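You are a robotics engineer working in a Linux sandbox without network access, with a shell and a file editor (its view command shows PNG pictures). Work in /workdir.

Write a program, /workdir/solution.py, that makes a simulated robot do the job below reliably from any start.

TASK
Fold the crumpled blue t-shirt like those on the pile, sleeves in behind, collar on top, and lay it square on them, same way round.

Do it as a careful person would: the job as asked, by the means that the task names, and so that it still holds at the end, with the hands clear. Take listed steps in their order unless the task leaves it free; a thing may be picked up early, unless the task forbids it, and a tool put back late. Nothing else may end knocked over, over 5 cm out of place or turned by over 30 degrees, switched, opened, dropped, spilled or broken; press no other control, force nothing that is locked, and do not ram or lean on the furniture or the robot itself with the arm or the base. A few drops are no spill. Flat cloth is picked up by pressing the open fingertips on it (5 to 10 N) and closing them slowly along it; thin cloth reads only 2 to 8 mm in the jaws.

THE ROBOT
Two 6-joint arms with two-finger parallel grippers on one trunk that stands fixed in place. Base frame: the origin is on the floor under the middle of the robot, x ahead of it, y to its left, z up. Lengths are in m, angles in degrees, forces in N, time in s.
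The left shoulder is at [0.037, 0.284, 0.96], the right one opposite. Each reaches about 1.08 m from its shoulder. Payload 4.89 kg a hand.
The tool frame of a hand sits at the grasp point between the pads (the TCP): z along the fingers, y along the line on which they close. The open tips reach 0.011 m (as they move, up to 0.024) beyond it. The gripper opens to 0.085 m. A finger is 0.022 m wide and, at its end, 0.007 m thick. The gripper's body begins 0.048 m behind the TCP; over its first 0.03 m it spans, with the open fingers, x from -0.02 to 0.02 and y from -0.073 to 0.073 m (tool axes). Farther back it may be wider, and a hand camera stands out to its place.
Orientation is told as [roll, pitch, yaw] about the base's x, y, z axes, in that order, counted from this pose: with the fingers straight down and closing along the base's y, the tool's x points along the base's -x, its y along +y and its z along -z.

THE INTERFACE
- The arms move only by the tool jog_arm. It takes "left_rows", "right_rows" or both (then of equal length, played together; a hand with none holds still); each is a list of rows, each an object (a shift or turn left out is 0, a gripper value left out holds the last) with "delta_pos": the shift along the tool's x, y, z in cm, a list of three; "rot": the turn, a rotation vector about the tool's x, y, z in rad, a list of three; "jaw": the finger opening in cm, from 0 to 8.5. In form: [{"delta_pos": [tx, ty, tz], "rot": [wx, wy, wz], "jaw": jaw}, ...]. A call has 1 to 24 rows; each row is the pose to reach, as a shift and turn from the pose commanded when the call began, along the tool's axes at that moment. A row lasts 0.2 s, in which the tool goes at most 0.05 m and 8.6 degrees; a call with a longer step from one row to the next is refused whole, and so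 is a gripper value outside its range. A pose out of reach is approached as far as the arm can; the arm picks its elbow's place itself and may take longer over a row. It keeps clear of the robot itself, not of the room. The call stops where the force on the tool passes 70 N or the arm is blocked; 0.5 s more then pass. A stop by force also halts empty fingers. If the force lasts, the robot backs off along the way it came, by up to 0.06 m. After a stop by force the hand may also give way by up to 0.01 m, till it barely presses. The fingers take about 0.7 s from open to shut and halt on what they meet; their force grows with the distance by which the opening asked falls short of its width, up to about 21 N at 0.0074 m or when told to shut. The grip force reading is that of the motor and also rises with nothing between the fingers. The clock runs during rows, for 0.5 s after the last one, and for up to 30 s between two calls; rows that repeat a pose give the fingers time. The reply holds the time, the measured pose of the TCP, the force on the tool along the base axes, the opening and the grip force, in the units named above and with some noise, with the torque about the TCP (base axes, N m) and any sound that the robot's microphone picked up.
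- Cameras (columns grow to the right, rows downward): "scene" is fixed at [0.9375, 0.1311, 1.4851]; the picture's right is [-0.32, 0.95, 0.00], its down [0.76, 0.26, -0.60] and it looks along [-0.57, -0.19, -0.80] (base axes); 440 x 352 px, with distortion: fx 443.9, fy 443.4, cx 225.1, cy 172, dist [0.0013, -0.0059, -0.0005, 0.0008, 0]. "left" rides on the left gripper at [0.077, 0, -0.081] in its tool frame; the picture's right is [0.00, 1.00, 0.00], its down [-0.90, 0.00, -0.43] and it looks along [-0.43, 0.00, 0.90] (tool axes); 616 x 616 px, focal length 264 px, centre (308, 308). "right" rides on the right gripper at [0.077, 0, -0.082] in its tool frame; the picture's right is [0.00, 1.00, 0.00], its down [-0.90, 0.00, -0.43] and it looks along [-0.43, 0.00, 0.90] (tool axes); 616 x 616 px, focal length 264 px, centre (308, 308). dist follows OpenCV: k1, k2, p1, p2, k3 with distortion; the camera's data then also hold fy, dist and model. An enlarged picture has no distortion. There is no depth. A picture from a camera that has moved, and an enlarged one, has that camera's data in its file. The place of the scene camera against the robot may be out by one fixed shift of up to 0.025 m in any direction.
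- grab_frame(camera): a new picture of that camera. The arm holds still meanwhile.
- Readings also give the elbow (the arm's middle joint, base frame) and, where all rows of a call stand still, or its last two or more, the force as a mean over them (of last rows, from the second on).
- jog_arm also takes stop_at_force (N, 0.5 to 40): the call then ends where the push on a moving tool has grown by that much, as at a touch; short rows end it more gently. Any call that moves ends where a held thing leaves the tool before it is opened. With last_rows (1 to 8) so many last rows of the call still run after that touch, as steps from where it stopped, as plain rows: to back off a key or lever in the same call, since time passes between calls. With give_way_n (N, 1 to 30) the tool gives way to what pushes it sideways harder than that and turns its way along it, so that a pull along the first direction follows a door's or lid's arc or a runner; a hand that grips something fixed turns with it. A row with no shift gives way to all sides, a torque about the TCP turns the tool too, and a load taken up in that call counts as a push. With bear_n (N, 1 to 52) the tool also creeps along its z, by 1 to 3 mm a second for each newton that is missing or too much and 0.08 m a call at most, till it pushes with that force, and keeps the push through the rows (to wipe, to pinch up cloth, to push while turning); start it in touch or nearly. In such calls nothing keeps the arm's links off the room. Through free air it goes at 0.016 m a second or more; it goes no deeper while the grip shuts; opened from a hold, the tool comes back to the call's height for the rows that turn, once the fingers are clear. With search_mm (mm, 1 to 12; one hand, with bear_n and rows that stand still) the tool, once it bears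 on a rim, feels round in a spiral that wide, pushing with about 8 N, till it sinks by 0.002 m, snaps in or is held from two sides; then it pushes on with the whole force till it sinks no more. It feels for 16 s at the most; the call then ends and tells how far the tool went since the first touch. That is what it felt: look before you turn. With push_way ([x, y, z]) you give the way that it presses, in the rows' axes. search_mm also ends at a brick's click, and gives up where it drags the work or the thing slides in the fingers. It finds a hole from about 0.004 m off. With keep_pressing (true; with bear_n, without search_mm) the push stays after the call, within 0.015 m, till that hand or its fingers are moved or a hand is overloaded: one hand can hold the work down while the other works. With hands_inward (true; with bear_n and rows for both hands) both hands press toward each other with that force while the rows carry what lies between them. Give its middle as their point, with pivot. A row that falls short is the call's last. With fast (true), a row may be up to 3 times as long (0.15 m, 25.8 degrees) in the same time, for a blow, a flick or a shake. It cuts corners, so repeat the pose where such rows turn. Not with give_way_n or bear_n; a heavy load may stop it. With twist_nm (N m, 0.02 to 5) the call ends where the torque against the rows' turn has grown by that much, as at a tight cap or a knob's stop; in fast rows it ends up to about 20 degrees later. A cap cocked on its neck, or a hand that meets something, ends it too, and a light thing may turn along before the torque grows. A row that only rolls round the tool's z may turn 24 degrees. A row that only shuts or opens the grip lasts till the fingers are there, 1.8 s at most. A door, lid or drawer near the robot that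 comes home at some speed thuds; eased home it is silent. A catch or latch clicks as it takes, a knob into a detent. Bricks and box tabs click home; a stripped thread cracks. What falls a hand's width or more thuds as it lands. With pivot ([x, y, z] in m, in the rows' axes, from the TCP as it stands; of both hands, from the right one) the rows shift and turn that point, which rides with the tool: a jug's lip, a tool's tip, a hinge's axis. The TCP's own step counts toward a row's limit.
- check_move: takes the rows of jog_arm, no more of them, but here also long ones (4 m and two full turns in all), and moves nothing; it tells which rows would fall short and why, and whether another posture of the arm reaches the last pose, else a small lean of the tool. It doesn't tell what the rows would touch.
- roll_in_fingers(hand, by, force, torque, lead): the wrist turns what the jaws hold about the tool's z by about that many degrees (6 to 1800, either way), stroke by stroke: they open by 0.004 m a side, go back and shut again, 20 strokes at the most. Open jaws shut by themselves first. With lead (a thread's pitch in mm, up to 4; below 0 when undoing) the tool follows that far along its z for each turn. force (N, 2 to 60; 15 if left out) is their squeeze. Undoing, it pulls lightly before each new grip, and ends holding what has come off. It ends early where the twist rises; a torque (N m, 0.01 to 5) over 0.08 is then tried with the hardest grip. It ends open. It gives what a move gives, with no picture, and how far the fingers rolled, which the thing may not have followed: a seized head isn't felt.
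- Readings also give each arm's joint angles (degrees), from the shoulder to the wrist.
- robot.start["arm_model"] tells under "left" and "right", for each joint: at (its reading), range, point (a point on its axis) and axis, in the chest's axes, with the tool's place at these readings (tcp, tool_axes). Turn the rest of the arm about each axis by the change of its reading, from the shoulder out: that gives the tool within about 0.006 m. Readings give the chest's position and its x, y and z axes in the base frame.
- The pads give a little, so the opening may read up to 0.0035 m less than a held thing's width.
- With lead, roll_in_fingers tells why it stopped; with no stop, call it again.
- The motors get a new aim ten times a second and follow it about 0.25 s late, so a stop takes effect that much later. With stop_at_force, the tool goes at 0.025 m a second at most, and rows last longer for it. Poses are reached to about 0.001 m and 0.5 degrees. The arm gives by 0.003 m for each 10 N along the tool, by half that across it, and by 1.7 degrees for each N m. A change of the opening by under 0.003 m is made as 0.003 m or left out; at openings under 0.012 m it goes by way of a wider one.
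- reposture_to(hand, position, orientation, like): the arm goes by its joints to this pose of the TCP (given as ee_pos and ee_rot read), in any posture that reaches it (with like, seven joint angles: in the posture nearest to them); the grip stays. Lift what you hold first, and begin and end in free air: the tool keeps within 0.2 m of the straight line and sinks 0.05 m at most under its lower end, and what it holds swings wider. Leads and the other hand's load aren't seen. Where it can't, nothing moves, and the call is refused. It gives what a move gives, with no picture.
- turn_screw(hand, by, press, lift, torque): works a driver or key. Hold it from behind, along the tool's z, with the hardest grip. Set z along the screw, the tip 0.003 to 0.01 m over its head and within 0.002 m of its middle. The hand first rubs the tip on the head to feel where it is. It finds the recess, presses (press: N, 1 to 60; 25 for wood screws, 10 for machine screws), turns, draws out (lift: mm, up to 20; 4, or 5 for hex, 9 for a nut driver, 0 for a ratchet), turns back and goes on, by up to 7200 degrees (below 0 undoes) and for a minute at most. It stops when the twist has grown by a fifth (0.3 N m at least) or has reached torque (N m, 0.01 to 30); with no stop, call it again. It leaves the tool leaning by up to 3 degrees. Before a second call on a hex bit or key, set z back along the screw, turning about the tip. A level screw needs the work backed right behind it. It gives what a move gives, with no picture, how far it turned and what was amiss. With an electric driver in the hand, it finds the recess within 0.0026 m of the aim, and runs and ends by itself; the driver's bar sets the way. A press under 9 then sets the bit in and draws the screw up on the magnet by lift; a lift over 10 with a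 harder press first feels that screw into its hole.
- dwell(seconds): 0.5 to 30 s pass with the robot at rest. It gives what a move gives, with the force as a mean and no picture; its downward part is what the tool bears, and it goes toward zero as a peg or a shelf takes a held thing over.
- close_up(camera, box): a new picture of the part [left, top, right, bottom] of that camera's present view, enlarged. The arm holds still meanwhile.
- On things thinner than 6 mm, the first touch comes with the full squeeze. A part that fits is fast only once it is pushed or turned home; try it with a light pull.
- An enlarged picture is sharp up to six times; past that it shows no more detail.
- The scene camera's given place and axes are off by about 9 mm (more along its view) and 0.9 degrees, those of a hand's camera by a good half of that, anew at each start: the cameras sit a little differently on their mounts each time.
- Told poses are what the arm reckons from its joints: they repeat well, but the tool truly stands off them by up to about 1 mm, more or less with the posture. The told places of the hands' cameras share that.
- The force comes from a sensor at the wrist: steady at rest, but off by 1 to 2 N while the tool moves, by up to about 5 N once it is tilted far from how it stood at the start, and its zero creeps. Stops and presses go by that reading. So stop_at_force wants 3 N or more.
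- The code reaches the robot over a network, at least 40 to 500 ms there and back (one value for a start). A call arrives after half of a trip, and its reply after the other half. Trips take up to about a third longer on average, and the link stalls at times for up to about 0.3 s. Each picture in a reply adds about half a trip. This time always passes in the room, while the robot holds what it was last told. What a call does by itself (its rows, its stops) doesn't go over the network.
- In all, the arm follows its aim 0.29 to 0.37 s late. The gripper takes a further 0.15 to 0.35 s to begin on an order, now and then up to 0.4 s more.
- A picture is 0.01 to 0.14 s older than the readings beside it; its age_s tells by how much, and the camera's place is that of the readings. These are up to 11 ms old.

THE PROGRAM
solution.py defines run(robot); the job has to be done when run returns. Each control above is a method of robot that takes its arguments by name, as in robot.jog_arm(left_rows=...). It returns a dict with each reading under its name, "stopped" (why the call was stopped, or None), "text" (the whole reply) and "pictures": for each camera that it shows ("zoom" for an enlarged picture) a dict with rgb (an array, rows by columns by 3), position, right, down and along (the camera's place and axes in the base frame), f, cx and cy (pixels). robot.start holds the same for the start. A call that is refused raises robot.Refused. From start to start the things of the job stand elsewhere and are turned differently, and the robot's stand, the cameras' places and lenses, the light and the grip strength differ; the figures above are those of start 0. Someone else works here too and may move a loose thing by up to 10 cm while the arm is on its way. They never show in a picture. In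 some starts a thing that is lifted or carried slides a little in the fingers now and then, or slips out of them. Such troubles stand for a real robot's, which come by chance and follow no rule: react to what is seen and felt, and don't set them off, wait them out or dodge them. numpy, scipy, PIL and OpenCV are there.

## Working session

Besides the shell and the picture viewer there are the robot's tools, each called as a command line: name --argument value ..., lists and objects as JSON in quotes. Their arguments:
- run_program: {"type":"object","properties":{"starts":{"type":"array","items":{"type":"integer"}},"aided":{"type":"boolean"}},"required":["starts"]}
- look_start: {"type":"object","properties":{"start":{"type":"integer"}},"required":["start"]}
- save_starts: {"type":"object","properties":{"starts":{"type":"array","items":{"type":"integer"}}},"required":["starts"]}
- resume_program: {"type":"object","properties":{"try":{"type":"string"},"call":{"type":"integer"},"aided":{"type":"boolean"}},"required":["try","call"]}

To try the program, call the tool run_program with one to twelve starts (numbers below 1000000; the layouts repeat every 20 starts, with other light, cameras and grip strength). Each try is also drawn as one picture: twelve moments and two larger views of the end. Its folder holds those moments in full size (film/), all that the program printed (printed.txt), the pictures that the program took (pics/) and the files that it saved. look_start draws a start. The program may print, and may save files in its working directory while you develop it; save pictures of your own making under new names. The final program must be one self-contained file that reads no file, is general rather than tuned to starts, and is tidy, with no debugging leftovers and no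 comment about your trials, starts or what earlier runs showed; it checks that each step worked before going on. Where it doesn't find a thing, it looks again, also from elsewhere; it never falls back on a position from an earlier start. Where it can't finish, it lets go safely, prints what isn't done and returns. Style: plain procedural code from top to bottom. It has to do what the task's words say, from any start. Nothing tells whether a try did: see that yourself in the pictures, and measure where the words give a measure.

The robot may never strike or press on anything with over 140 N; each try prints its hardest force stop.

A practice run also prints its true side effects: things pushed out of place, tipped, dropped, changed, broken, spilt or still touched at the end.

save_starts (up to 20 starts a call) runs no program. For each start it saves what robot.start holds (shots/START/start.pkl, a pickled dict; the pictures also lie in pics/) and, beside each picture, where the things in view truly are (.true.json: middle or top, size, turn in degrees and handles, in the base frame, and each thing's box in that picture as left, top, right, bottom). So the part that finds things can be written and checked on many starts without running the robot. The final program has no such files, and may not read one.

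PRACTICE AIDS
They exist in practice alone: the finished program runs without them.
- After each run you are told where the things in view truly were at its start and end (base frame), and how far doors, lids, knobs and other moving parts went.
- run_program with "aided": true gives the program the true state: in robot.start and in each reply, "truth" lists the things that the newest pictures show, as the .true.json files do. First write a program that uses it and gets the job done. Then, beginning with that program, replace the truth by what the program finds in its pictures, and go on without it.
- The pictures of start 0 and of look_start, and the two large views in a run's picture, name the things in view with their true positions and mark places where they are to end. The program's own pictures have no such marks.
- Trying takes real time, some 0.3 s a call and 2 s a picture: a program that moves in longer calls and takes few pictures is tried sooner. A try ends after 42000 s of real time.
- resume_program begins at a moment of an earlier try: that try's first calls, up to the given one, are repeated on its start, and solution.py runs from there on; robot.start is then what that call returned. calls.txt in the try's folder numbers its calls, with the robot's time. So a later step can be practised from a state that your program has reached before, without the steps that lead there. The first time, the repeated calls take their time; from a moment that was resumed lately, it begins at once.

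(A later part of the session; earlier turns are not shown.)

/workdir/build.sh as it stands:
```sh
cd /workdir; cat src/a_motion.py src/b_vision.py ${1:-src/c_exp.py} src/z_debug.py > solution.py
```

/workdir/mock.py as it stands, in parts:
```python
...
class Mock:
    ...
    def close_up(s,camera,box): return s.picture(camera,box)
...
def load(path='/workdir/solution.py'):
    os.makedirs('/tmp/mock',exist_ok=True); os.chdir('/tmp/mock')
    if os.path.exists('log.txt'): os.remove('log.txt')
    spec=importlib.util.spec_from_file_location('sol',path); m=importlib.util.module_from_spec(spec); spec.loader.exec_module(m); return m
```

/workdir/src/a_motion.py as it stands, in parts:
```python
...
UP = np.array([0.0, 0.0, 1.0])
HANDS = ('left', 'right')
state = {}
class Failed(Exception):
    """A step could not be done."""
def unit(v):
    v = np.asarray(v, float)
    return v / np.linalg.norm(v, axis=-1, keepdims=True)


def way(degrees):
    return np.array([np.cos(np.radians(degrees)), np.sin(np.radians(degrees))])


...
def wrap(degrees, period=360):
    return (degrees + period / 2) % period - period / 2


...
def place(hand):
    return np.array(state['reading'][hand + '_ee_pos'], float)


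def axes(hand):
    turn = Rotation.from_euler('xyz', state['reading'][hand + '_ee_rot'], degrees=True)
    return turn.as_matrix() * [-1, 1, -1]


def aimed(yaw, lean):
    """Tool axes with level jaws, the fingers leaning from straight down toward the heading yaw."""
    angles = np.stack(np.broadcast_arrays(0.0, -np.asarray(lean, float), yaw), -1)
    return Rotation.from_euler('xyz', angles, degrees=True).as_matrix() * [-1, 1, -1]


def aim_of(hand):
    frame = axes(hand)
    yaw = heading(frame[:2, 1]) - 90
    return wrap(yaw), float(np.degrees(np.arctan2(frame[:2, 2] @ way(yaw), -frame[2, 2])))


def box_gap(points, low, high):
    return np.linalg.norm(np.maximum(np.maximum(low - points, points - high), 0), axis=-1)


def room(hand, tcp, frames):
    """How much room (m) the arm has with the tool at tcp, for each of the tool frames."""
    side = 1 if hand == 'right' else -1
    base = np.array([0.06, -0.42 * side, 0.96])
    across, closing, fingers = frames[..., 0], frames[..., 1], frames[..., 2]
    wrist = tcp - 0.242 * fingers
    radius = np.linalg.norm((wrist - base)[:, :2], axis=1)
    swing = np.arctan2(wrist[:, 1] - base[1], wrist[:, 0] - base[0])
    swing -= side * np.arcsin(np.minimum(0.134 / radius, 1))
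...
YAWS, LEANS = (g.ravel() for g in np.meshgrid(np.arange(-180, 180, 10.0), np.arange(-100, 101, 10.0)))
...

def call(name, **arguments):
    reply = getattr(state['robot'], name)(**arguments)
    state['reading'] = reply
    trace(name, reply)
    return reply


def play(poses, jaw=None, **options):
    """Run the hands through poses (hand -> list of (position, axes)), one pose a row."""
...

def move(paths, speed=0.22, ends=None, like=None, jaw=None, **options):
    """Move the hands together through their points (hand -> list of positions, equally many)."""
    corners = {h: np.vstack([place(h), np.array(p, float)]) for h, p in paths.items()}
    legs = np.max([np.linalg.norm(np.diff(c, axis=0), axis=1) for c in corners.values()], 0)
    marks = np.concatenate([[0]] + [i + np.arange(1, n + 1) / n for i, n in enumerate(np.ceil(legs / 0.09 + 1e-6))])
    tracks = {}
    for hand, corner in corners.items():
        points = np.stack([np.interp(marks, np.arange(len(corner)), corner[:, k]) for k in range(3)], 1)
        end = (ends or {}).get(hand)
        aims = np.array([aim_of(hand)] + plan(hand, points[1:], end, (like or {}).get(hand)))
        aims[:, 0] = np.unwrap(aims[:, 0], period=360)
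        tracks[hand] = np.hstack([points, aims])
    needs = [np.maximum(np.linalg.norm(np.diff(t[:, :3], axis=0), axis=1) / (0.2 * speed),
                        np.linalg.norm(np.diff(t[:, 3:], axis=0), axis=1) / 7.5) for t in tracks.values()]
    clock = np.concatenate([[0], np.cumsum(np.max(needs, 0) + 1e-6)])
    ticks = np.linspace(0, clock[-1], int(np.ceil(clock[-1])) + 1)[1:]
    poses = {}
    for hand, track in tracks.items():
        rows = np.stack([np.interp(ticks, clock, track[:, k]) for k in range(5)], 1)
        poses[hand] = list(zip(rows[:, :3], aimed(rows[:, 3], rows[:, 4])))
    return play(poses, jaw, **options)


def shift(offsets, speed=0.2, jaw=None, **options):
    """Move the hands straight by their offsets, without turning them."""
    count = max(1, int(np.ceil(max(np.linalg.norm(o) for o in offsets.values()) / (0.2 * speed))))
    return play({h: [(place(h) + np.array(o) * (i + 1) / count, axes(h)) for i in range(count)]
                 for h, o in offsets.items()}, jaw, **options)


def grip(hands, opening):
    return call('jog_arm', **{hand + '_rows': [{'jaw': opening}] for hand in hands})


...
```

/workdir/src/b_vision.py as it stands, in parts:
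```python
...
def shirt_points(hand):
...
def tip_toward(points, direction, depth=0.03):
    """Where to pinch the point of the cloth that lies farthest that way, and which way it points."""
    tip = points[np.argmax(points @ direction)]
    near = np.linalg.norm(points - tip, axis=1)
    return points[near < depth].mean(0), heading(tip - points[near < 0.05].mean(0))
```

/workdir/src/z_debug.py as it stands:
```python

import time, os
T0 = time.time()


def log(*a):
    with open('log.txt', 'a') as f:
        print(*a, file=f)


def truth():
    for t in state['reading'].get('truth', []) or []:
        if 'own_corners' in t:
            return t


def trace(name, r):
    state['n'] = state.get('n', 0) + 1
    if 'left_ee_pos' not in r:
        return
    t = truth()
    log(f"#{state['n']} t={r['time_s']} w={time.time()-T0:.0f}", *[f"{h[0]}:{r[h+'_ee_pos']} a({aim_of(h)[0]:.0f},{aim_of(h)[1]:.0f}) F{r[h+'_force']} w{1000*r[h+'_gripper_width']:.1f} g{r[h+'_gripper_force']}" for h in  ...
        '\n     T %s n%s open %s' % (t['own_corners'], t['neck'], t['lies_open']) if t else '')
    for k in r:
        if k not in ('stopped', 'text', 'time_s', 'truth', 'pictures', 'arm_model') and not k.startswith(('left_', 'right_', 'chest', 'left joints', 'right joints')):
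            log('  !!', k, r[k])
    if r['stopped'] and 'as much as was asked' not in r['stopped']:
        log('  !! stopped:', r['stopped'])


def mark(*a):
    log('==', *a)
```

```bash
cd /workdir; cat > /tmp/r1.py <<'E'
import sys; sys.path.insert(0,'/workdir')
import numpy as np, mock
m=mock.load()
m.state['panel'] = np.array([0.455, -0.25, 0]), np.array([1.23, -0.2, 1.30])
m.state['table'] = np.array([0.41, -0.2, 0.70]), np.array([1.21, 1.0, 0.74])
xs=np.arange(0.25,0.86,0.05)
for hand,y in (('right',-0.06),('right',-0.12),('left',0.48)):
    print(hand,y,'   '+'      '.join('%.2f'%x for x in xs))
    for z in np.arange(1.5,0.75,-0.1):
        out=[]
        for x in xs:
            r=m.room(hand,np.array([x,y,z]),m.FRAMES)
            ok=(r>0.02)
            if not ok.any(): out.append('    -    '); continue
            c=np.where(ok,np.abs(m.LEANS-40)+0.5*np.abs(m.YAWS)-300*np.minimum(r,0.04),1e9); k=c.argmin()
            out.append('%4d,%3d '%(m.YAWS[k],m.LEANS[k]))
        print('%.2f'%z,'      ',' '.join(out))
E
python3 /tmp/r1.py
```

```text
right -0.06    0.25      0.30      0.35      0.40      0.45      0.50      0.55      0.60      0.65      0.70      0.75      0.80      0.85
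1.50           0, 40     0, 40     0, 40     0, 40     0, 40     0, 40     0, 40     0, 40    10, 40     0, 50     0, 60    10, 60    10, 70 
1.40           0, 40     0, 40     0, 40     0, 40     0, 40     0, 40     0, 40     0, 40     0, 40     0, 40     0, 40     0, 50    10, 50 
1.30           0, 40     0, 40     0, 40     0, 40     0, 40     0, 40     0, 40     0, 40     0, 40     0, 40     0, 40     0, 40    10, 40 
1.20           0, 40     0, 40     0, 40     0, 40     0, 40     0, 40     0, 30   -10, 30     0, 20     0, 20     0, 20    40, 30    40, 30 
1.10           0, 40     0, 40     0, 40     0, 40     0, 40     0, 40    20, 40   -40, 50   -40, 60      -         -         -         -    
1.00           0, 40     0, 40     0, 40     0, 40     0, 40     0, 40    20, 40   -40, 50   -40, 60      -         -         -         -    
0.90         -10, 40     0, 40     0, 40     0, 40     0, 40     0, 40    20, 40   -40, 50   -40, 60      -         -         -         -    
0.80         -10, 30   -10, 40     0, 40     0, 40     0, 40     0, 40    20, 40   -40, 50   -40, 60      -         -         -         -    
right -0.12    0.25      0.30      0.35      0.40      0.45      0.50      0.55      0.60      0.65      0.70      0.75      0.80      0.85
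1.50           0, 40     0, 40     0, 40     0, 40     0, 40     0, 40     0, 40     0, 40     0, 40     0, 50     0, 50     0, 60     0, 70 
1.40           0, 40     0, 40     0, 40     0, 40     0, 40     0, 40     0, 40     0, 40     0, 40     0, 40     0, 40     0, 40     0, 50 
1.30           0, 40     0, 40     0, 40     0, 40     0, 40     0, 40     0, 40     0, 40     0, 40     0, 40     0, 40     0, 40     0, 40 
1.20           0, 40     0, 40     0, 40     0, 40     0, 40   -10, 40   -10, 40   -10, 30   -10, 30   -20, 30   -10, 20   -10, 20      -    
1.10           0, 40     0, 40     0, 40     0, 40     0, 40   -10, 40   -10, 50   -30, 90      -         -         -         -         -    
1.00         -10, 40     0, 40     0, 40     0, 40     0, 40   -10, 40   -10, 50   -70, 70      -         -         -         -         -    
0.90         -30, 40   -20, 40   -20, 40   -10, 40     0, 40   -10, 40   -10, 50   -30, 90      -         -         -         -         -    
0.80         -40, 30   -30, 40   -20, 40   -10, 40     0, 40   -10, 40   -10, 50   110,-70      -         -         -         -         -    
left 0.48    0.25      0.30      0.35      0.40      0.45      0.50      0.55      0.60      0.65      0.70      0.75      0.80      0.85
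1.50         -60, 40   -50, 40   -40, 40     0, 30     0, 40     0, 40     0, 40     0, 40     0, 40     0, 40     0, 40     0, 50     0, 60 
1.40         -60, 40   -50, 40   -40, 40     0, 30     0, 40     0, 40     0, 40     0, 40     0, 40     0, 40     0, 40     0, 40     0, 40 
1.30         -60, 40   -50, 40   -40, 40     0, 30     0, 40     0, 40     0, 40     0, 40     0, 40     0, 40     0, 40     0, 40     0, 40 
1.20         -60, 40   -50, 40   -40, 40     0, 30     0, 40     0, 40     0, 40     0, 40     0, 40     0, 40     0, 40     0, 40     0, 40 
1.10         -60, 40   -50, 40   -40, 40     0, 30     0, 40     0, 40     0, 40     0, 40     0, 40     0, 40     0, 40     0, 40     0, 40 
1.00         -60, 40   -50, 40   -40, 40   -40, 40   -30, 40     0, 30     0, 40     0, 40     0, 40     0, 40     0, 40     0, 40     0, 40 
0.90           0,-30   -80, 40   -70, 40   -60, 40   -50, 40     0, 20     0, 30     0, 40     0, 40     0, 40     0, 40     0, 40     0, 40 
0.80          10,-40     0,-30   -90, 40   -80, 40   -70, 40   -50, 40   -10, 30     0, 40     0, 40     0, 40     0, 40     0, 40     0, 40 
```

```bash
cd /workdir; cat > fling2d.py <<'E'
"""2D chain, batched: hand rows (B,K,2) -> final chain."""
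import numpy as np
def sim(rows,L=0.58,N=14,drag=1.0,lin=0.3,mu=0.6,floor=None,extra=0.8,dt=0.004,tau=0.08,rec=None,start=None):
    B,K,_=rows.shape; l=L/N
    P=np.zeros((B,N+1,2)); P[...,0]=rows[:,:1,0]; P[...,1]=rows[:,:1,1]-l*np.arange(N+1)
    V=np.zeros_like(P); h1=rows[:,0].copy(); h2=h1.copy()
    drag=np.broadcast_to(drag,(B,))[:,None,None]; lin=np.broadcast_to(lin,(B,))[:,None,None]
    if floor is None: floor=lambda x:np.where(x>0.41,0.745,0)
    w=np.ones(N+1); w[0]=0
    for s in range(int((0.2*(K-1)+extra)/dt)):
        t=s*dt/0.2; i=min(int(t),K-2); f=min(t-i,1)
        aim=rows[:,i]*(1-f)+rows[:,i+1]*f
        h1+=(aim-h1)*dt/tau; h2+=(h1-h2)*dt/tau
        T=np.gradient(P,axis=1); T/=np.linalg.norm(T,axis=2,keepdims=True)+1e-9; n=np.stack([-T[...,1],T[...,0]],-1)
        vn=(V*n).sum(-1,keepdims=True)
        V+=dt*(np.array([0,-9.81])-drag*vn*abs(vn)*n-lin*V)
        Q=P+V*dt; Q[:,0]=h2
        Q[:,1:-1]+=0.004*(Q[:,2:]+Q[:,:-2]-2*Q[:,1:-1])
        for it in range(8):
            for o in (0,1):
                a=np.arange(o,N,2); d=Q[:,a+1]-Q[:,a]; m=np.linalg.norm(d,axis=2,keepdims=True)+1e-9
                c=d*(1-l/m)/(w[a]+w[a+1])[:,None]
                Q[:,a]+=c*w[a][:,None]; Q[:,a+1]-=c*w[a+1][:,None]
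        fl=floor(Q[...,0]); pen=np.maximum(fl-Q[...,1],0); pen[:,0]=0
        side=pen>0.012
        Q[...,0]=np.where(side,P[...,0],Q[...,0]); pen[side]=0
        Q[...,1]+=pen; dx=Q[...,0]-P[...,0]; Q[...,0]-=np.sign(dx)*np.minimum(abs(dx),mu*pen)
        V=(Q-P)/dt; P=Q
        if rec is not None and s%25==0: rec.append(P.copy())
    return P
def draw(recs,path):
    import cv2
    ims=[]
    for b in range(recs[0].shape[0]):
        im=np.full((330,400,3),255,'u1'); f=lambda p:np.stack([(p[...,0]-0.05)*330,(1.62-p[...,1])*330],-1).astype('i4')
        cv2.polylines(im,[f(np.array([[0.41,0.6],[0.41,0.74],[1.21,0.74]]))],False,(0,120,0),1)
        for k,P in enumerate(recs):
            c=int(255*k/len(recs)); cv2.polylines(im,[f(P[b])],False,(c,0,255-c),1,cv2.LINE_AA)
        ims.append(im)
    while len(ims)%3: ims.append(ims[0]*0)
    cv2.imwrite(path,np.vstack([np.hstack(ims[i:i+3]) for i in range(0,len(ims),3)]))
E
cat > /tmp/o1.py <<'E'
import sys; sys.path.insert(0,'/workdir')
import numpy as np, fling2d as F, time
rng=np.random.default_rng(0)
def fix(R):
    R=R.copy(); R[:,0,0]=np.clip(R[:,0,0],0.3,0.8); R[:,0,1]=np.clip(R[:,0,1],1.37,1.5)
    for k in range(1,R.shape[1]):
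        R[:,k,0]=np.clip(R[:,k,0],0.3,0.8); R[:,k,1]=np.clip(R[:,k,1],0.8,1.5)
        d=R[:,k]-R[:,k-1]; R[:,k]=R[:,k-1]+d*np.minimum(1,0.145/(np.linalg.norm(d,axis=1,keepdims=True)+1e-9))
    return R
tail=np.array([(0.50,0.86),(0.48,0.81),(0.46,0.79),(0.44,0.78)])
mean=np.array([(0.3,1.45),(0.44,1.45),(0.58,1.45),(0.72,1.45),(0.76,1.4),(0.66,1.31),(0.55,1.22),(0.53,1.08),(0.52,0.94)]); sd=np.full_like(mean,0.06)
conds=[(0,0.2),(1.7,0.3),(0.5,1.2)]
for g in range(14):
    R=fix(mean+sd*rng.normal(size=(60,)+mean.shape)); R[0]=fix(mean[None])[0]
    A=np.concatenate([R,np.broadcast_to(tail,(60,4,2))],1)
    P=F.sim(np.concatenate([A]*3),drag=np.repeat([c[0] for c in conds],60),lin=np.repeat([c[1] for c in conds],60),extra=0.5)
    ext=(P[:,-1,0]-P[:,0,0]).reshape(3,60)
    over=np.maximum(0,np.minimum(R[...,0]-0.55,1.25-R[...,1])).sum(1)+np.maximum(0,np.linalg.norm(R[:,-1]-tail[0],axis=1)-0.145)
    sc=ext.mean(0)+ext.min(0)-3*over; k=np.argsort(-sc)[:10]
    mean=R[k].mean(0); sd=0.6*sd+0.4*R[k].std(0)+0.002
    print(g,sc[k[0]].round(3),ext[:,k[0]].round(3),flush=True)
print(R[k[0]].round(2).tolist())
rec=[]; F.sim(np.stack([A[k[0]]]*3),drag=[c[0] for c in conds],lin=[c[1] for c in conds],rec=rec); F.draw(rec,'/workdir/v/a.jpg')
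E
time python3 /tmp/o1.py
```

```text
0 0.777 [0.444 0.424 0.43 ]
1 0.8 [0.425 0.449 0.452]
2 0.812 [0.398 0.42  0.424]
3 0.808 [0.412 0.432 0.437]
4 0.843 [0.416 0.428 0.435]
5 0.834 [0.43  0.423 0.431]
6 0.794 [0.41  0.421 0.426]
7 0.773 [0.398 0.416 0.422]
8 0.803 [0.412 0.418 0.423]
9 0.771 [0.461 0.454 0.46 ]
10 0.766 [0.438 0.428 0.433]
11 0.791 [0.445 0.445 0.451]
12 0.76 [0.424 0.425 0.43 ]
13 0.758 [0.438 0.429 0.434]
[[0.37, 1.42], [0.31, 1.37], [0.4, 1.43], [0.51, 1.43], [0.65, 1.42], [0.72, 1.39], [0.61, 1.31], [0.55, 1.17], [0.54, 1.03]]
real	0m18.050s
user	0m18.127s
sys	0m0.020s
```

```bash
cd /workdir; cat > /tmp/o1.py <<'E'
import sys; sys.path.insert(0,'/workdir')
import numpy as np, fling2d as F, time
rng=np.random.default_rng(0)
XM=float(sys.argv[1])
def fix(R):
    R=R.copy(); R[:,0,0]=np.clip(R[:,0,0],0.3,0.8); R[:,0,1]=np.clip(R[:,0,1],1.37,1.5)
    for k in range(1,R.shape[1]):
        R[:,k,0]=np.clip(R[:,k,0],0.3,0.8); R[:,k,1]=np.clip(R[:,k,1],0.8,1.5)
        d=R[:,k]-R[:,k-1]; R[:,k]=R[:,k-1]+d*np.minimum(1,0.145/(np.linalg.norm(d,axis=1,keepdims=True)+1e-9))
    # finish: straight to the end pose
    out=[R]; last=R[:,-1]
    for goal,st in (((0.5,0.83),0.145),)*3+(((0.44,0.78),0.04),)*3:
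        d=np.array(goal)-last; last=last+d*np.minimum(1,st/(np.linalg.norm(d,axis=1,keepdims=True)+1e-9)); out.append(last[:,None])
    return R,np.concatenate(out,1)
conds=[(0,0.2),(1.7,0.3),(0.5,1.2)]
best=[]
for init in ([(0.7,1.42),(0.56,1.42),(0.42,1.42),(0.3,1.42),(0.44,1.42),(0.58,1.42),(0.7,1.36),(0.6,1.26),(0.55,1.12)],
             [(0.3,1.42),(0.44,1.42),(0.58,1.42),(0.72,1.42),(0.58,1.42),(0.44,1.42),(0.3,1.42),(0.42,1.36),(0.55,1.3),(0.62,1.2),(0.55,1.08)],
             [(0.6,1.42),(0.45,1.42),(0.3,1.42),(0.44,1.4),(0.57,1.35),(0.6,1.24),(0.55,1.1)]):
  mean=np.array(init); sd=np.full_like(mean,0.05); n=100
  for g in range(16):
    R=mean+sd*rng.normal(size=(n,)+mean.shape); R[0]=mean; R,A=fix(R)
    P=F.sim(np.concatenate([A]*3),drag=np.repeat([c[0] for c in conds],n),lin=np.repeat([c[1] for c in conds],n),extra=0.4,dt=0.005)
    ext=(P[:,-1,0]-P[:,0,0]).reshape(3,n)
    over=np.maximum(0,np.minimum(A[...,0]-XM,1.25-A[...,1])).sum(1)
    sc=ext.mean(0)+ext.min(0)-3*over; k=np.argsort(-sc)[:12]
    mean=R[k].mean(0); sd=0.7*sd+0.3*R[k].std(0)+0.003
  print(sc[k[0]].round(3),ext[:,k[0]].round(3),A[k[0]].round(2).tolist(),flush=True); best.append((sc[k[0]],A[k[0]]))
A=max(best,key=lambda b:b[0])[1]
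rec=[]; F.sim(np.stack([A]*3),drag=[c[0] for c in conds],lin=[c[1] for c in conds],rec=rec); F.draw(rec,'/workdir/v/%s.jpg'%sys.argv[2])
E
python3 /tmp/o1.py 0.55 a > /tmp/a.txt & python3 /tmp/o1.py 0.66 b > /tmp/b.txt; wait; cat /tmp/a.txt /tmp/b.txt
```

```text
0.897 [0.488 0.438 0.453] [[0.75, 1.42], [0.72, 1.43], [0.58, 1.46], [0.47, 1.37], [0.41, 1.49], [0.49, 1.37], [0.63, 1.33], [0.7, 1.38], [0.57, 1.31], [0.55, 1.16], [0.53, 1.02], [0.51, 0.88], [0.48, 0.84], [0.46, 0.81], [0.44, 0.78]]
0.881 [0.491 0.426 0.449] [[0.37, 1.45], [0.42, 1.32], [0.47, 1.43], [0.57, 1.43], [0.52, 1.42], [0.39, 1.35], [0.33, 1.31], [0.43, 1.42], [0.54, 1.32], [0.67, 1.26], [0.56, 1.36], [0.55, 1.22], [0.53, 1.07], [0.51, 0.93], [0.49, 0.89], [0.48, 0.86], [0.46, 0.82]]
0.824 [0.446 0.403 0.414] [[0.73, 1.46], [0.59, 1.42], [0.45, 1.39], [0.47, 1.44], [0.56, 1.34], [0.69, 1.28], [0.6, 1.39], [0.57, 1.25], [0.55, 1.11], [0.52, 0.97], [0.51, 0.93], [0.49, 0.89], [0.47, 0.86]]
0.956 [0.473 0.483 0.492] [[0.75, 1.48], [0.77, 1.47], [0.62, 1.47], [0.49, 1.41], [0.35, 1.44], [0.48, 1.38], [0.61, 1.33], [0.75, 1.3], [0.7, 1.35], [0.65, 1.22], [0.6, 1.08], [0.54, 0.95], [0.52, 0.91], [0.5, 0.88], [0.48, 0.85]]
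0.87 [0.478 0.423 0.439] [[0.34, 1.49], [0.3, 1.49], [0.37, 1.38], [0.51, 1.36], [0.53, 1.43], [0.4, 1.43], [0.34, 1.46], [0.44, 1.38], [0.58, 1.35], [0.72, 1.3], [0.63, 1.37], [0.6, 1.23], [0.56, 1.09], [0.53, 0.95], [0.51, 0.91], [0.49, 0.88], [0.47, 0.84]]
0.653 [0.493 0.304 0.291] [[0.78, 1.44], [0.63, 1.43], [0.5, 1.49], [0.4, 1.39], [0.5, 1.29], [0.61, 1.22], [0.62, 1.3], [0.58, 1.15], [0.55, 1.01], [0.51, 0.87], [0.49, 0.84], [0.46, 0.81], [0.44, 0.78]]
```

```bash
cd /workdir; python3 - <<'E'
s=open('src/a_motion.py').read()
a=s.index('def room(hand'); b=s.index('def call(name')
new='''def posture(hand, tcp, frames):
    """Balls that cover the arm (LINKS, then the gripper) and its room to its own limits, for each tool frame."""
    side = 1 if hand == 'right' else -1
    base = np.array([0.06, -0.42 * side, 0.96])
    across, closing, fingers = frames[..., 0], frames[..., 1], frames[..., 2]
    wrist = tcp - 0.242 * fingers
    radius = np.linalg.norm((wrist - base)[:, :2], axis=1)
    swing = np.arctan2(wrist[:, 1] - base[1], wrist[:, 0] - base[0])
    swing -= side * np.arcsin(np.minimum(0.134 / radius, 1))
    ahead = np.stack([np.cos(swing), np.sin(swing), 0 * swing], 1)
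    inward = side * np.cross(UP, ahead)
    link = np.cross(fingers, side * inward)
    bend = np.linalg.norm(link, axis=1)
    link /= bend[:, None] + 1e-9
    forearm = wrist - 0.1 * link - 0.127 * inward
    out, high = ((forearm - base) * ahead).sum(1), forearm[:, 2] - base[2]
    reach = np.hypot(out, high)
    fold = np.arccos(np.clip((reach ** 2 - 0.425 ** 2 - 0.392 ** 2) / (2 * 0.425 * 0.392), -1, 1))
    rise = np.arctan2(out, high) - np.arctan2(0.392 * np.sin(fold), 0.425 + 0.392 * np.cos(fold))
    elbow = base + 0.425 * (np.sin(rise)[:, None] * ahead + np.cos(rise)[:, None] * UP)
    roll = np.arccos(np.clip(-(link * across).sum(1), -1, 1))
    balls = [base + (elbow - base) * t + 0.138 * inward for t in (0.5, 0.75, 1)] + [elbow + 0.07 * inward, elbow - 0.03 * inward]
    balls += [elbow + (forearm - elbow) * t for t in np.linspace(0.125, 1, 8)]
    balls += [forearm - 0.03 * inward, forearm + 0.06 * inward, wrist - 0.1 * link, wrist, tcp - 0.17 * fingers, tcp - 0.11 * fingers]
    balls += [tcp - 0.06 * fingers + s * closing for s in (-0.04, 0.04)] + [tcp - 0.09 * fingers + 0.075 * across]
    limits = [(0.816 - reach) * 2, (reach - 0.22) / 2, (radius - 0.17) / 2, (bend - 0.3) / 4, (np.radians(168) - roll) / 4]
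    return np.stack(balls), np.min(limits, 0)


def body(hand, tcp=None, frame=None):
    return posture(hand, place(hand) if tcp is None else tcp, (axes(hand) if frame is None else frame)[None])[0][:, 0]


def room(hand, tcp, frames, other):
    """How much room (m) the arm has with the tool at tcp, for each tool frame; other is the other arm's body."""
    balls, limits = posture(hand, np.asarray(tcp, float), frames)
    radii = RADII[:, None]
    apart = (balls ** 2).sum(-1)[..., None] + (other ** 2).sum(-1) - 2 * balls @ other.T
    gaps = [limits, ((np.sqrt(np.abs(apart)) - RADII).min(-1) - radii).min(0) - 0.015,
            (box_gap(balls, *state['panel']) - radii).min(0),
            (box_gap(balls, *state['table']) - radii).min(0) + 0.01,
            (box_gap(balls[5:-3], *STAND) - radii[5:-3]).min(0) - 0.03]
    if 'pile_box' in state:
        gaps.append((box_gap(balls, *state['pile_box']) - radii).min(0) + 0.01)
    return np.min(gaps, 0)


RADII = np.array([0.06] * 5 + [0.045] * 11 + [0.055, 0.045, 0.045] + [0.022] * 3)
STAND = np.array([-0.2, -0.6, 0.0]), np.array([0.17, 0.6, 0.8])
YAWS, LEANS = (g.ravel() for g in np.meshgrid(np.arange(-180, 180, 10.0), np.arange(-100, 101, 10.0)))
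FRAMES = aimed(YAWS, LEANS)
OTHER = {'left': 'right', 'right': 'left'}


def turning(yaw, lean):
    return (wrap(YAWS[:, None] - yaw) ** 2 + (LEANS[:, None] - lean) ** 2) / 900


TURNING = turning(YAWS, LEANS).astype('f4')


def crowding(hand, tcp, other):
    return 40 * np.maximum(0.035 - room(hand, tcp, FRAMES, other), 0) ** 2 / 0.035 ** 2


def plan(hand, points, others, last=None, like=None):
    """The tool's (yaw, lean) at each point: turning little, with room, and ending at last if given."""
    cost, trail = turning(*aim_of(hand))[:, 0], []
    for i, (point, other) in enumerate(zip(points, others)):
        if i:
            total = TURNING + cost.astype('f4')
            trail.append(total.argmin(1))
            cost = total[np.arange(len(cost)), trail[-1]]
        cost = cost + crowding(hand, point, other) + 0.02 * (LEANS / 30) ** 2
        if like is not None:
            cost = cost + 0.3 * turning(*like)[:, 0]
    if last is not None:
        cost = cost + 100 * turning(*last)[:, 0]
    chosen = [cost.argmin()]
    for back in reversed(trail):
        chosen.insert(0, back[chosen[0]])
    aims = [(YAWS[k], LEANS[k]) for k in chosen]
    return aims if last is None else aims[:-1] + [last]


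'''
s=s[:a]+new+s[b:]
a=s.index('def move(paths'); b=s.index('def shift(')
new='''def move(paths, speed=0.24, ends=None, like=None, jaw=None, **options):
    """Move the hands together through their points (hand -> list of positions, equally many)."""
    corners = {h: np.vstack([place(h), np.array(p, float)]) for h, p in paths.items()}
    legs = np.max([np.linalg.norm(np.diff(c, axis=0), axis=1) for c in corners.values()], 0)
    marks = np.concatenate([[0]] + [i + np.arange(1, n + 1) / n for i, n in enumerate(np.ceil(legs / 0.09 + 1e-6))])
    bodies = {h: [body(h)] * (len(marks) - 1) for h in HANDS}
    if len(paths) == 2:
        bodies['left'] = [body('left') + 10] * (len(marks) - 1)
    tracks = {}
    for hand in sorted(paths, reverse=True):
        points = np.stack([np.interp(marks, np.arange(len(legs) + 1), corners[hand][:, k]) for k in range(3)], 1)
        aims = plan(hand, points[1:], bodies[OTHER[hand]], (ends or {}).get(hand), (like or {}).get(hand))
        bodies[hand] = [body(hand, point, aimed(*aim)) for point, aim in zip(points[1:], aims)]
        aims = np.array([aim_of(hand)] + aims)
        aims[:, 0] = np.unwrap(aims[:, 0], period=360)
        tracks[hand] = np.hstack([points, aims])
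    if speed > 0.25:
        options['fast'] = True
    needs = [np.maximum(np.linalg.norm(np.diff(t[:, :3], axis=0), axis=1) / (0.2 * speed),
                        np.linalg.norm(np.diff(t[:, 3:], axis=0), axis=1) / (14 if speed > 0.25 else 7.5)) for t in tracks.values()]
    clock = np.concatenate([[0], np.cumsum(np.max(needs, 0) + 1e-6)])
    ticks = np.linspace(0, clock[-1], int(np.ceil(clock[-1])) + 1)[1:]
    poses = {}
    for hand, track in tracks.items():
        rows = np.stack([np.interp(ticks, clock, track[:, k]) for k in range(5)], 1)
        poses[hand] = list(zip(rows[:, :3], aimed(rows[:, 3], rows[:, 4])))
    return play(poses, jaw, **options)


'''
s=s[:a]+new+s[b:]
open('src/a_motion.py','w').write(s)
E
cat > src/c_exp.py <<'E'


def pinch_aim(hand, spot, along, slack=30):
    """The least leaning aim with room at the spot whose jaws close across the heading along."""
    other = body(OTHER[hand])
    cost = crowding(hand, spot, other) + (LEANS / 15) ** 2 + (wrap(YAWS - along, 180) / slack) ** 2
    cost += (wrap(YAWS - aim_of(hand)[0]) / 120) ** 2
    best = np.argmin(cost)
    if room(hand, spot, FRAMES[best:best + 1], other)[0] < 0.005:
        raise Failed('the cloth lies out of reach')
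    return YAWS[best], LEANS[best]


def pinch(hand, xy, along, opening=3.5, level=0.74, slack=30):
    aim = pinch_aim(hand, np.append(xy, level + 0.025), along, slack)
    frame = aimed(*aim)
    spot = np.append(xy, level) - 0.0235 * frame[:, 2] + 0.011 * abs(frame[2, 0]) * UP
    move({hand: [spot + 0.09 * UP, spot + 0.012 * UP]}, speed=0.35, ends={hand: aim}, like={hand: aim}, jaw=opening)
    play({hand: [(spot + d * UP, frame) for d in (0.008, 0.004, 0, -0.004)]}, stop_at_force=4)
    grip([hand], 0)
    shift({hand: 0.04 * UP}, speed=0.1)
    mark('pinched', hand, np.round(xy, 3), aim)


def park():
    here = place('right')
    aside = min(here[1], -0.38) if here[0] > 0.43 else here[1]
    shift({'right': [0, aside - here[1], 0]})
    shift({'right': [0.32 - here[0], 0, 0]})


def overview():
    move({'left': [place('left') + 0.06 * UP, (0.66, 0.14, 1.33)]}, speed=0.4, ends={'left': (0, 18)}, jaw=8.5)
    return shirt_points('left')


def kind(hand):
    c = np.array(truth()['own_corners'])
    d = np.linalg.norm(c - place(hand), axis=1)
    mark(hand, 'holds', int(d.argmin()), np.round(d, 3))
    return int(d.argmin())


def stretch(limit, ease=0.015):
    gap = place('left') - place('right')
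    shift({'left': unit(gap) * (limit - np.linalg.norm(gap))}, speed=0.1, stop_at_force=3)
    span = np.linalg.norm(place('left') - place('right'))
    mark('span', round(span, 3))
    return span - ease


def tail_to_right():
    move({'left': [(0.58, 0.1, 1.2), (0.5, 0.08, 1.56)], 'right': [place('right'), (0.3, -0.22, 1.12)]}, speed=0.32)
    kind('left')
    move({'left': [(0.62, 0.16, 1.41), (0.92, 0.34, 1.02)], 'right': [place('right'), (0.42, 0.04, 1.1)]}, ends={'right': (30, 15)})
    pinch('right', *tip_toward(shirt_points('right'), way(210)))


def tail_to_left():
    move({'right': [(0.56, 0.1, 1.1)], 'left': [(0.8, 0.32, 1.02)]}, speed=0.32)
    grip(['left'], 8.5)
    move({'right': [(0.58, 0.12, 1.25), (0.66, 0.16, 1.56)], 'left': [(0.8, 0.45, 1.1), (0.62, 0.5, 1.1)]}, speed=0.32)
    kind('right')
    move({'right': [(0.55, 0.12, 1.43), (0.27, 0.0, 1.12)], 'left': [place('left'), (0.68, 0.2, 1.12)]}, ends={'left': (0, 5)})
    pinch('left', *tip_toward(shirt_points('left'), way(15)))


def run(robot):
    state.update(robot=robot, reading=robot.start)
    state['panel'] = np.array([0.455, -0.25, 0]), np.array([1.23, -0.2, 1.30])
    state['table'] = np.array([0.41, -0.2, 0.70]), np.array([1.21, 1.0, 0.74])
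    xs = [0.5912, 0.5376, 0.5919, 0.6207, 0.5693, 0.5316, 0.6429, 0.533, 0.5365, 0.5884, 0.5279, 0.5452]
    v = int(np.argmin(np.abs(np.array(xs) - place('left')[0])))
    park()
    move({'right': [(0.28, -0.2, 1.1)]}, ends={'right': (20, 0)})
    pinch('left', *tip_toward(overview(), way([90, 110, 70, 135, 45, 0, 90, 110, 70, 180, 90, 20][v])), opening=3)
    tail_to_right()
    tail_to_left()
    for attempt in range(2):
        r0 = np.array([0.32, 0.1, 1.25])
        u = np.append(way(12), 0)
        move({'left': [(0.7, 0.25, 1.1), r0 + 0.58 * u], 'right': [(0.3, 0.03, 1.2), r0]}, speed=0.3)
        span = stretch(0.76, 0.03) if v < 4 else 0.62
        kl, kr = kind('left'), kind('right')
        r1 = np.array([0.34, -0.12, 0.92])
        move({'right': [r0 + [0.02, 0.08, -0.03], r1], 'left': [r0 + [0.02, 0.08, -0.03] + span * u, r1 + span * np.append(way(5), 0)]})
        grip(['left'], 8.5)
        pts = overview()
        c = np.array(truth()['own_corners'])
        xy, along = tip_toward(pts, way(98))
        mark('apex', np.round(xy, 3), 'corner', np.linalg.norm(c[:, :2] - xy, axis=1).round(3))
        pinch('left', xy, along)
        if kr < 2 or attempt:
            break
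        move({'left': [(0.65, 0.2, 1.0)]})
        grip(['right'], 8.5)
        tail_to_right()
    r0, l0 = np.array([0.42, 0.14, 1.28]), np.array([0.83, 0.27, 1.40])
    move({'right': [(0.36, 0.0, 1.1), r0], 'left': [(0.72, 0.25, 1.15), l0]}, speed=0.3)
    span = stretch(0.6, 0.02 + 0.02 * (v % 2))
    kind('left'), kind('right')
    rights = np.array([(0.43, 0.27, 1.24), (0.43, 0.27, 1.12), (0.43, 0.12, 0.97), (0.43, -0.02, 0.82), (0.43, -0.07, 0.785)])
    lefts = np.array([(0.9, 0.42, 1.42), (0.9, 0.44, 1.32), (0.92, 0.17, 1.05), (0.93, -0.06, 0.83), (0.93, -0.13, 0.785)])
    lefts[:, 0] = rights[:, 0] + np.sqrt(span ** 2 - ((lefts - rights)[:, 1:] ** 2).sum(1))
    move({'right': rights, 'left': lefts}, speed=0.2)
    grip(HANDS, 4)
    shift({'left': [-0.02, 0, 0.08], 'right': 0.08 * UP})
    move({'right': [(0.3, -0.15, 1.05)]})
    overview()
    state['robot'].close_up(camera='left', box=[128, 10, 488, 370])
E
cat > t1.py <<'E'
import mock, numpy as np, sys
for case in (0,1):
    m=mock.load()
    def scene(s):
        import inspect
        names=[f.function for f in inspect.stack()]
        tip,d=((0.53,0.1),30) if 'tail_to_right' in names else ((0.68,0.17),195) if 'tail_to_left' in names else ((0.69,0.06),270) if s.n<10 else ([(0.56,0.25),(0.8,0.3)][case],270)
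        tip=np.array(tip); d=m.way(d); e=np.array([-d[1],d[0]])
        return [([tip,tip+0.2*d+0.1*e,tip+0.2*d-0.1*e],0.745,mock.BLUE)]
    r=mock.Mock(case*3,scene,verbose=case==0)
    def truth(s):
        l,rr=s.p['left'].tolist(),s.p['right'].tolist()
        c=[l,[0,0,0],rr,[0.65,0.25,0.74]] if case==1 else [rr,[0,0,0],l,[0.55,0.07,0.74]]
        return [dict(own_corners=c,neck=0,lies_open=0)]
    r.truth=truth
    m.run(r); print('think',r.think,'t',r.t)
E
sh build.sh; python3 t1.py
```

```text
1 t=2 1 r[ 0.41 -0.23  1.06] BAD {'right panel': (np.float64(-0.023), 0)}
2 t=4 3 r[ 0.32 -0.23  1.06] BAD {'right panel': (np.float64(0.008), 0)}
3 t=5 3 r[ 0.28 -0.2   1.1 ] 
4 t=7 4 l[0.66 0.14 1.33] 
6 t=10 10 l[0.69 0.04 0.78] 
7 t=13 4 l[0.69 0.04 0.76] 
8 t=15 1 l[0.69 0.04 0.76] 
9 t=16 2 l[0.69 0.04 0.8 ] 
10 t=20 13 l[0.5  0.08 1.56] r[ 0.3  -0.22  1.12] 
11 t=24 16 l[0.92 0.34 1.02] r[0.42 0.04 1.1 ] 
13 t=27 6 r[0.55 0.11 0.78] 
14 t=29 4 r[0.55 0.11 0.76] 
15 t=31 1 r[0.55 0.11 0.76] 
16 t=33 2 r[0.55 0.11 0.8 ] 
17 t=34 5 l[0.8  0.32 1.02] r[0.56 0.1  1.1 ] 
18 t=37 1 l[0.8  0.32 1.02] 
19 t=39 8 l[0.62 0.5  1.1 ] r[0.66 0.16 1.56] 
20 t=43 14 l[0.68 0.2  1.12] r[0.27 0.   1.12] 
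22 t=45 5 l[0.66 0.17 0.78] 
23 t=48 4 l[0.66 0.17 0.76] 
24 t=50 1 l[0.66 0.17 0.76] 
25 t=51 2 l[0.66 0.17 0.8 ] 
26 t=54 10 l[0.89 0.22 1.25] r[0.32 0.1  1.25] BAD {'arms': (np.float64(-0.007), 9)}
27 t=58 10 l[1.06 0.26 1.25] BAD {'left reach': (np.float64(-0.104), 9), 'arms': (np.float64(-0.001), 0)}
28 t=62 15 l[ 1.07 -0.06  0.92] r[ 0.34 -0.12  0.92] BAD {'left reach': (np.float64(-0.068), 0), 'left jump': (np.float64(0.004), 3)}
29 t=64 1 l[ 1.07 -0.06  0.92] BAD {'left reach': (np.float64(-0.016), 0)}
30 t=67 8 l[0.66 0.14 1.33] BAD {'left reach': (np.float64(0.0), 0)}
32 t=70 10 l[0.56 0.23 0.78] 
33 t=72 4 l[0.56 0.23 0.76] 
34 t=75 1 l[0.56 0.23 0.76] 
35 t=76 2 l[0.56 0.23 0.8 ] 
36 t=79 11 l[0.83 0.27 1.4 ] r[0.42 0.14 1.28] 
37 t=82 8 l[0.97 0.31 1.44] BAD {'left reach': (np.float64(-0.101), 7)}
38 t=87 16 l[0.97 0.33 1.21] r[0.43 0.21 1.06] BAD {'left reach': (np.float64(-0.068), 0), 'left jump': (np.float64(0.012), 3), 'arms': (np.float64(-0.01), 7)}
39 t=91 16 l[ 1.01 -0.13  0.78] r[ 0.43 -0.07  0.78] BAD {'left reach': (np.float64(-0.009), 15), 'arms': (np.float64(0.01), 0)}
40 t=93 1 l[ 1.01 -0.13  0.78] r[ 0.43 -0.07  0.78] BAD {'left reach': (np.float64(-0.009), 0)}
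41 t=94 3 l[ 0.99 -0.13  0.86] r[ 0.43 -0.07  0.86] BAD {'left reach': (np.float64(0.001), 0)}
42 t=96 5 r[ 0.3  -0.15  1.05] 
43 t=99 9 l[0.66 0.14 1.33] 
think 1.13127619 t 99.89999999999999
26 t=55 10 l[0.89 0.22 1.25] r[0.32 0.1  1.25] BAD {'arms': (np.float64(-0.007), 9)}
27 t=59 10 l[1.06 0.26 1.25] BAD {'left reach': (np.float64(-0.104), 9), 'arms': (np.float64(-0.001), 0)}
28 t=63 15 l[ 1.07 -0.06  0.92] r[ 0.34 -0.12  0.92] BAD {'left reach': (np.float64(-0.068), 0), 'left jump': (np.float64(0.004), 3)}
29 t=65 1 l[ 1.07 -0.06  0.92] BAD {'left reach': (np.float64(-0.016), 0)}
30 t=67 8 l[0.66 0.14 1.33] BAD {'left reach': (np.float64(0.0), 0)}
46 t=104 10 l[1.06 0.26 1.25] BAD {'left reach': (np.float64(-0.106), 9)}
47 t=108 16 l[ 1.07 -0.06  0.92] r[ 0.34 -0.12  0.92] BAD {'left reach': (np.float64(-0.076), 0), 'left jump': (np.float64(-0.011), 4)}
48 t=110 1 l[ 1.07 -0.06  0.92] BAD {'left reach': (np.float64(-0.016), 0)}
49 t=113 8 l[0.66 0.14 1.33] BAD {'left reach': (np.float64(0.001), 0)}
56 t=129 8 l[0.97 0.31 1.44] BAD {'left reach': (np.float64(-0.101), 7)}
57 t=133 16 l[0.95 0.32 1.2 ] r[0.43 0.21 1.06] BAD {'left reach': (np.float64(-0.065), 0), 'left jump': (np.float64(-0.001), 3), 'arms': (np.float64(-0.023), 5)}
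58 t=137 16 l[ 0.99 -0.13  0.79] r[ 0.43 -0.07  0.79] BAD {'left reach': (np.float64(0.008), 15), 'arms': (np.float64(0.006), 0)}
59 t=139 1 l[ 0.99 -0.13  0.79] r[ 0.43 -0.07  0.79] BAD {'left reach': (np.float64(0.008), 0)}
think 1.5938779290000014 t 145.79999999999998
```

```bash
cd /workdir; cat > pair.py <<'E'
import sys; sys.path.insert(0,'/workdir')
import numpy as np, mock
m=mock.load()
m.state['panel'] = np.array([0.455, -0.25, 0]), np.array([1.23, -0.2, 1.30])
m.state['table'] = np.array([0.41, -0.2, 0.70]), np.array([1.21, 1.0, 0.74])
FAR=np.zeros((22,3))+9
def pair(r,l,n=25,maxlean=100):
    r,l=np.array(r,float),np.array(l,float)
    a=np.where(abs(m.LEANS)<=maxlean,m.room('right',r,m.FRAMES,FAR),-1); b=np.where(abs(m.LEANS)<=maxlean,m.room('left',l,m.FRAMES,FAR),-1)
    def pick(v):
        k=np.where(v>min(0.02,v.max()-0.01))[0]; return k[np.linspace(0,len(k)-1,min(len(k),120)).astype(int)]
    ia,ib=pick(a),pick(b)
    A=m.posture('right',r,m.FRAMES[ia])[0].transpose(1,0,2); B=m.posture('left',l,m.FRAMES[ib])[0].transpose(1,0,2)
    d=np.sqrt(abs((A**2).sum(-1).reshape(-1,1)+(B**2).sum(-1).reshape(1,-1)-2*A.reshape(-1,3)@B.reshape(-1,3).T)).reshape(len(ia),22,len(ib),22)
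    d=(d-m.RADII[None,:,None,None]-m.RADII).min((1,3))-0.015
    s=np.minimum(d,np.minimum(a[ia][:,None],b[ib][None])); i,j=np.unravel_index(s.argmax(),s.shape)
    return s.max(),(m.YAWS[ia[i]],m.LEANS[ia[i]]),(m.YAWS[ib[j]],m.LEANS[ib[j]])
if __name__=='__main__':
  for xr,xl,dz,dy in ((0.42,0.93,0,0),(0.42,0.90,0.12,0.1),(0.33,0.84,0,0),(0.33,0.81,0.12,0.1)):
    print('xr',xr,'xl',xl,'left is higher by',dz,'and further left by',dy); ys=np.arange(-0.15,0.5,0.08); print('     ',' '.join('%5.2f'%y for y in ys))
    for z in (1.35,1.25,1.15,1.05,0.95,0.8):
        print('%.2f '%z,' '.join('%5.0f'%(1000*pair((xr,y,z),(xl,y+dy,z+dz))[0]) for y in ys))
E
python3 pair.py
```

```text
xr 0.42 xl 0.93 left is higher by 0 and further left by 0
      -0.15 -0.07  0.01  0.09  0.17  0.25  0.33  0.41  0.49
1.35    -46    34   101   143   116    90    68    54    25
1.25     16    98   134   120    94    64    48    43    36
1.15     42   105   103    96    72    67    66    68    71
1.05     48    92   100    99    93    88    88    88    84
0.95     55    85    90    95    99    93    91    85    85
0.80     42    73    78    86    80    89    82    77    87
xr 0.42 xl 0.9 left is higher by 0.12 and further left by 0.1
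      -0.15 -0.07  0.01  0.09  0.17  0.25  0.33  0.41  0.49
1.35     -3    61   117   152   123    96    70    56    24
1.25     86   132   151   138   113    91    68    64    52
1.15     86   105   107   114   112    95    86    84    84
1.05     86    92   107   105   109   102   105   105    99
0.95     75    90   101   102   104   102   106   105    99
0.80     69    87   100    97   106   107   100    92    94
xr 0.33 xl 0.84 left is higher by 0 and further left by 0
      -0.15 -0.07  0.01  0.09  0.17  0.25  0.33  0.41  0.49
1.35     70   131   157   138   107    72    48    30    21
1.25     70   128   139   119   108    87    58    48    50
1.15     72   127   118   104    84    92    69    60    77
1.05     72   118   109   101    88    83    87    78    81
0.95     74    91    98    91    92    89    98    96    97
0.80     68    79    84    89    91   104    97    97    89
xr 0.33 xl 0.81 left is higher by 0.12 and further left by 0.1
      -0.15 -0.07  0.01  0.09  0.17  0.25  0.33  0.41  0.49
1.35    136   153   160   151   121    87    52    34    26
1.25    122   148   169   154   134   111    79    64    63
1.15    119   135   136   125   121   113    87    83    81
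1.05    109   118   110   114   107   108    98    92    97
0.95     99   109   108   113   109   115   118   106   104
0.80     79    95   105   113   120   111   104   100    97
```

```bash
cd /workdir; python3 - <<'E'
s=open('src/a_motion.py').read()
s=s.replace('''        bodies['left'] = [body('left') + 10] * (len(marks) - 1)
''','''        bodies['right'] = [body('right') + 10] * (len(marks) - 1)
''').replace("for hand in sorted(paths, reverse=True):","for hand in ('left', 'right', 'left') if len(paths) == 2 else paths:")
open('src/a_motion.py','w').write(s)
s=open('src/c_exp.py').read()
s=s.replace("shift({'left': unit(gap) * (limit - np.linalg.norm(gap))}","shift({'right': -unit(gap) * (limit - np.linalg.norm(gap))}")
a=s.index("        r0 = np.array([0.32, 0.1, 1.25])"); b=s.index("        grip(['left'], 8.5)\n        pts = overview()")
s=s[:a]+'''        l0 = np.array([0.93, 0.3, 1.25])
        u = np.append(way(17), 0)
        move({'left': [(0.7, 0.25, 1.1), l0], 'right': [(0.33, 0.03, 1.2), l0 - 0.58 * u]}, speed=0.3)
        span = stretch(0.75, 0.03) if v < 4 else 0.62
        kl, kr = kind('left'), kind('right')
        lefts = np.array([(0.95, 0.33, 1.2), (0.97, -0.02, 0.92)])
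        move({'left': lefts, 'right': lefts - span * np.c_[way(np.array([12, 8])).T, [0, 0]]})
'''+s[b:]
a=s.index("    r0, l0 = np.array([0.42, 0.14, 1.28])"); b=s.index("    grip(HANDS, 4)")
s=s[:a]+'''    r0, l0 = np.array([0.47, 0.28, 1.27]), np.array([0.88, 0.38, 1.39])
    move({'right': [(0.36, 0.0, 1.1), r0], 'left': [(0.72, 0.25, 1.15), l0]}, speed=0.3)
    span = stretch(0.6, 0.02 + 0.02 * (v % 2))
    kind('left'), kind('right')
    rights = np.array([(0.43, 0.36, 1.24), (0.43, 0.36, 1.14), (0.43, 0.14, 0.96), (0.43, -0.02, 0.82), (0.43, -0.07, 0.785)])
    lefts = np.array([(0.9, 0.46, 1.38), (0.92, 0.46, 1.31), (0.94, 0.17, 1.04), (0.95, -0.06, 0.83), (0.95, -0.13, 0.785)])
    rights[:, 0] = lefts[:, 0] - np.sqrt(span ** 2 - ((lefts - rights)[:, 1:] ** 2).sum(1))
    move({'right': rights, 'left': lefts}, speed=0.2)
'''+s[b:]
s=s.replace("    move({'right': [(0.3, -0.15, 1.05)]})\n    overview()","    move({'right': [(0.3, -0.15, 1.05)], 'left': [(0.8, 0, 1.05)]}, speed=0.35)\n    overview()")
open('src/c_exp.py','w').write(s)
E
sh build.sh; python3 t1.py | sed 's/np.float64//g' | tail -32
```

```text
19 t=39 8 l[0.62 0.5  1.1 ] r[0.66 0.16 1.56] 
20 t=43 14 l[0.68 0.2  1.12] r[0.27 0.   1.12] 
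22 t=45 5 l[0.66 0.17 0.78] 
23 t=48 4 l[0.66 0.17 0.76] 
24 t=50 1 l[0.66 0.17 0.76] 
25 t=51 2 l[0.66 0.17 0.8 ] 
26 t=54 10 l[0.93 0.3  1.25] r[0.38 0.13 1.25] BAD {'arms': ((-0.01), 9)}
27 t=58 9 r[0.21 0.08 1.25] BAD {'arms': ((-0.001), 0)}
28 t=61 13 l[ 0.97 -0.02  0.92] r[ 0.26 -0.12  0.92] BAD {'arms': ((0.006), 2)}
29 t=64 1 l[ 0.97 -0.02  0.92] 
30 t=66 7 l[0.66 0.14 1.33] 
32 t=69 10 l[0.56 0.23 0.78] 
33 t=72 4 l[0.56 0.23 0.76] 
34 t=74 1 l[0.56 0.23 0.76] 
35 t=75 2 l[0.56 0.23 0.8 ] 
36 t=79 13 l[0.88 0.38 1.39] r[0.47 0.28 1.27] 
37 t=82 9 r[0.32 0.24 1.23] BAD {'arms': ((-0.074), 8)}
38 t=87 19 l[0.92 0.43 1.28] r[0.37 0.34 1.12] BAD {'right sing': ((-0.019), 11), 'right jump': ((-0.031), 12), 'arms': ((-0.056), 0)}
39 t=92 19 l[ 0.95 -0.13  0.79] r[ 0.37 -0.07  0.78] BAD {'arms': ((-0.002), 14)}
40 t=94 1 l[ 0.95 -0.13  0.79] r[ 0.37 -0.07  0.78] BAD {'arms': ((0.01), 0)}
41 t=96 3 l[ 0.93 -0.13  0.87] r[ 0.37 -0.07  0.86] BAD {'arms': ((0.01), 0)}
42 t=97 4 l[0.8  0.   1.05] r[ 0.3  -0.15  1.05] 
43 t=99 5 l[0.66 0.14 1.33] 
think 1.2397171349999998 t 99.90000000000002
26 t=55 10 l[0.93 0.3  1.25] r[0.38 0.13 1.25] BAD {'arms': ((-0.01), 9)}
27 t=59 9 r[0.21 0.08 1.25] BAD {'arms': ((-0.001), 0)}
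28 t=62 13 l[ 0.97 -0.02  0.92] r[ 0.26 -0.12  0.92] BAD {'arms': ((0.006), 2)}
55 t=124 12 l[0.88 0.38 1.39] r[0.47 0.28 1.27] BAD {'arms': ((-0.002), 11)}
56 t=127 9 r[0.32 0.24 1.23] BAD {'arms': ((-0.023), 2)}
57 t=131 17 l[0.93 0.37 1.22] r[0.39 0.29 1.08] BAD {'arms': ((-0.007), 8)}
58 t=136 17 l[ 0.95 -0.13  0.79] r[ 0.39 -0.07  0.79] BAD {'arms': ((0.006), 8)}
think 1.7507818769999997 t 144.0
```

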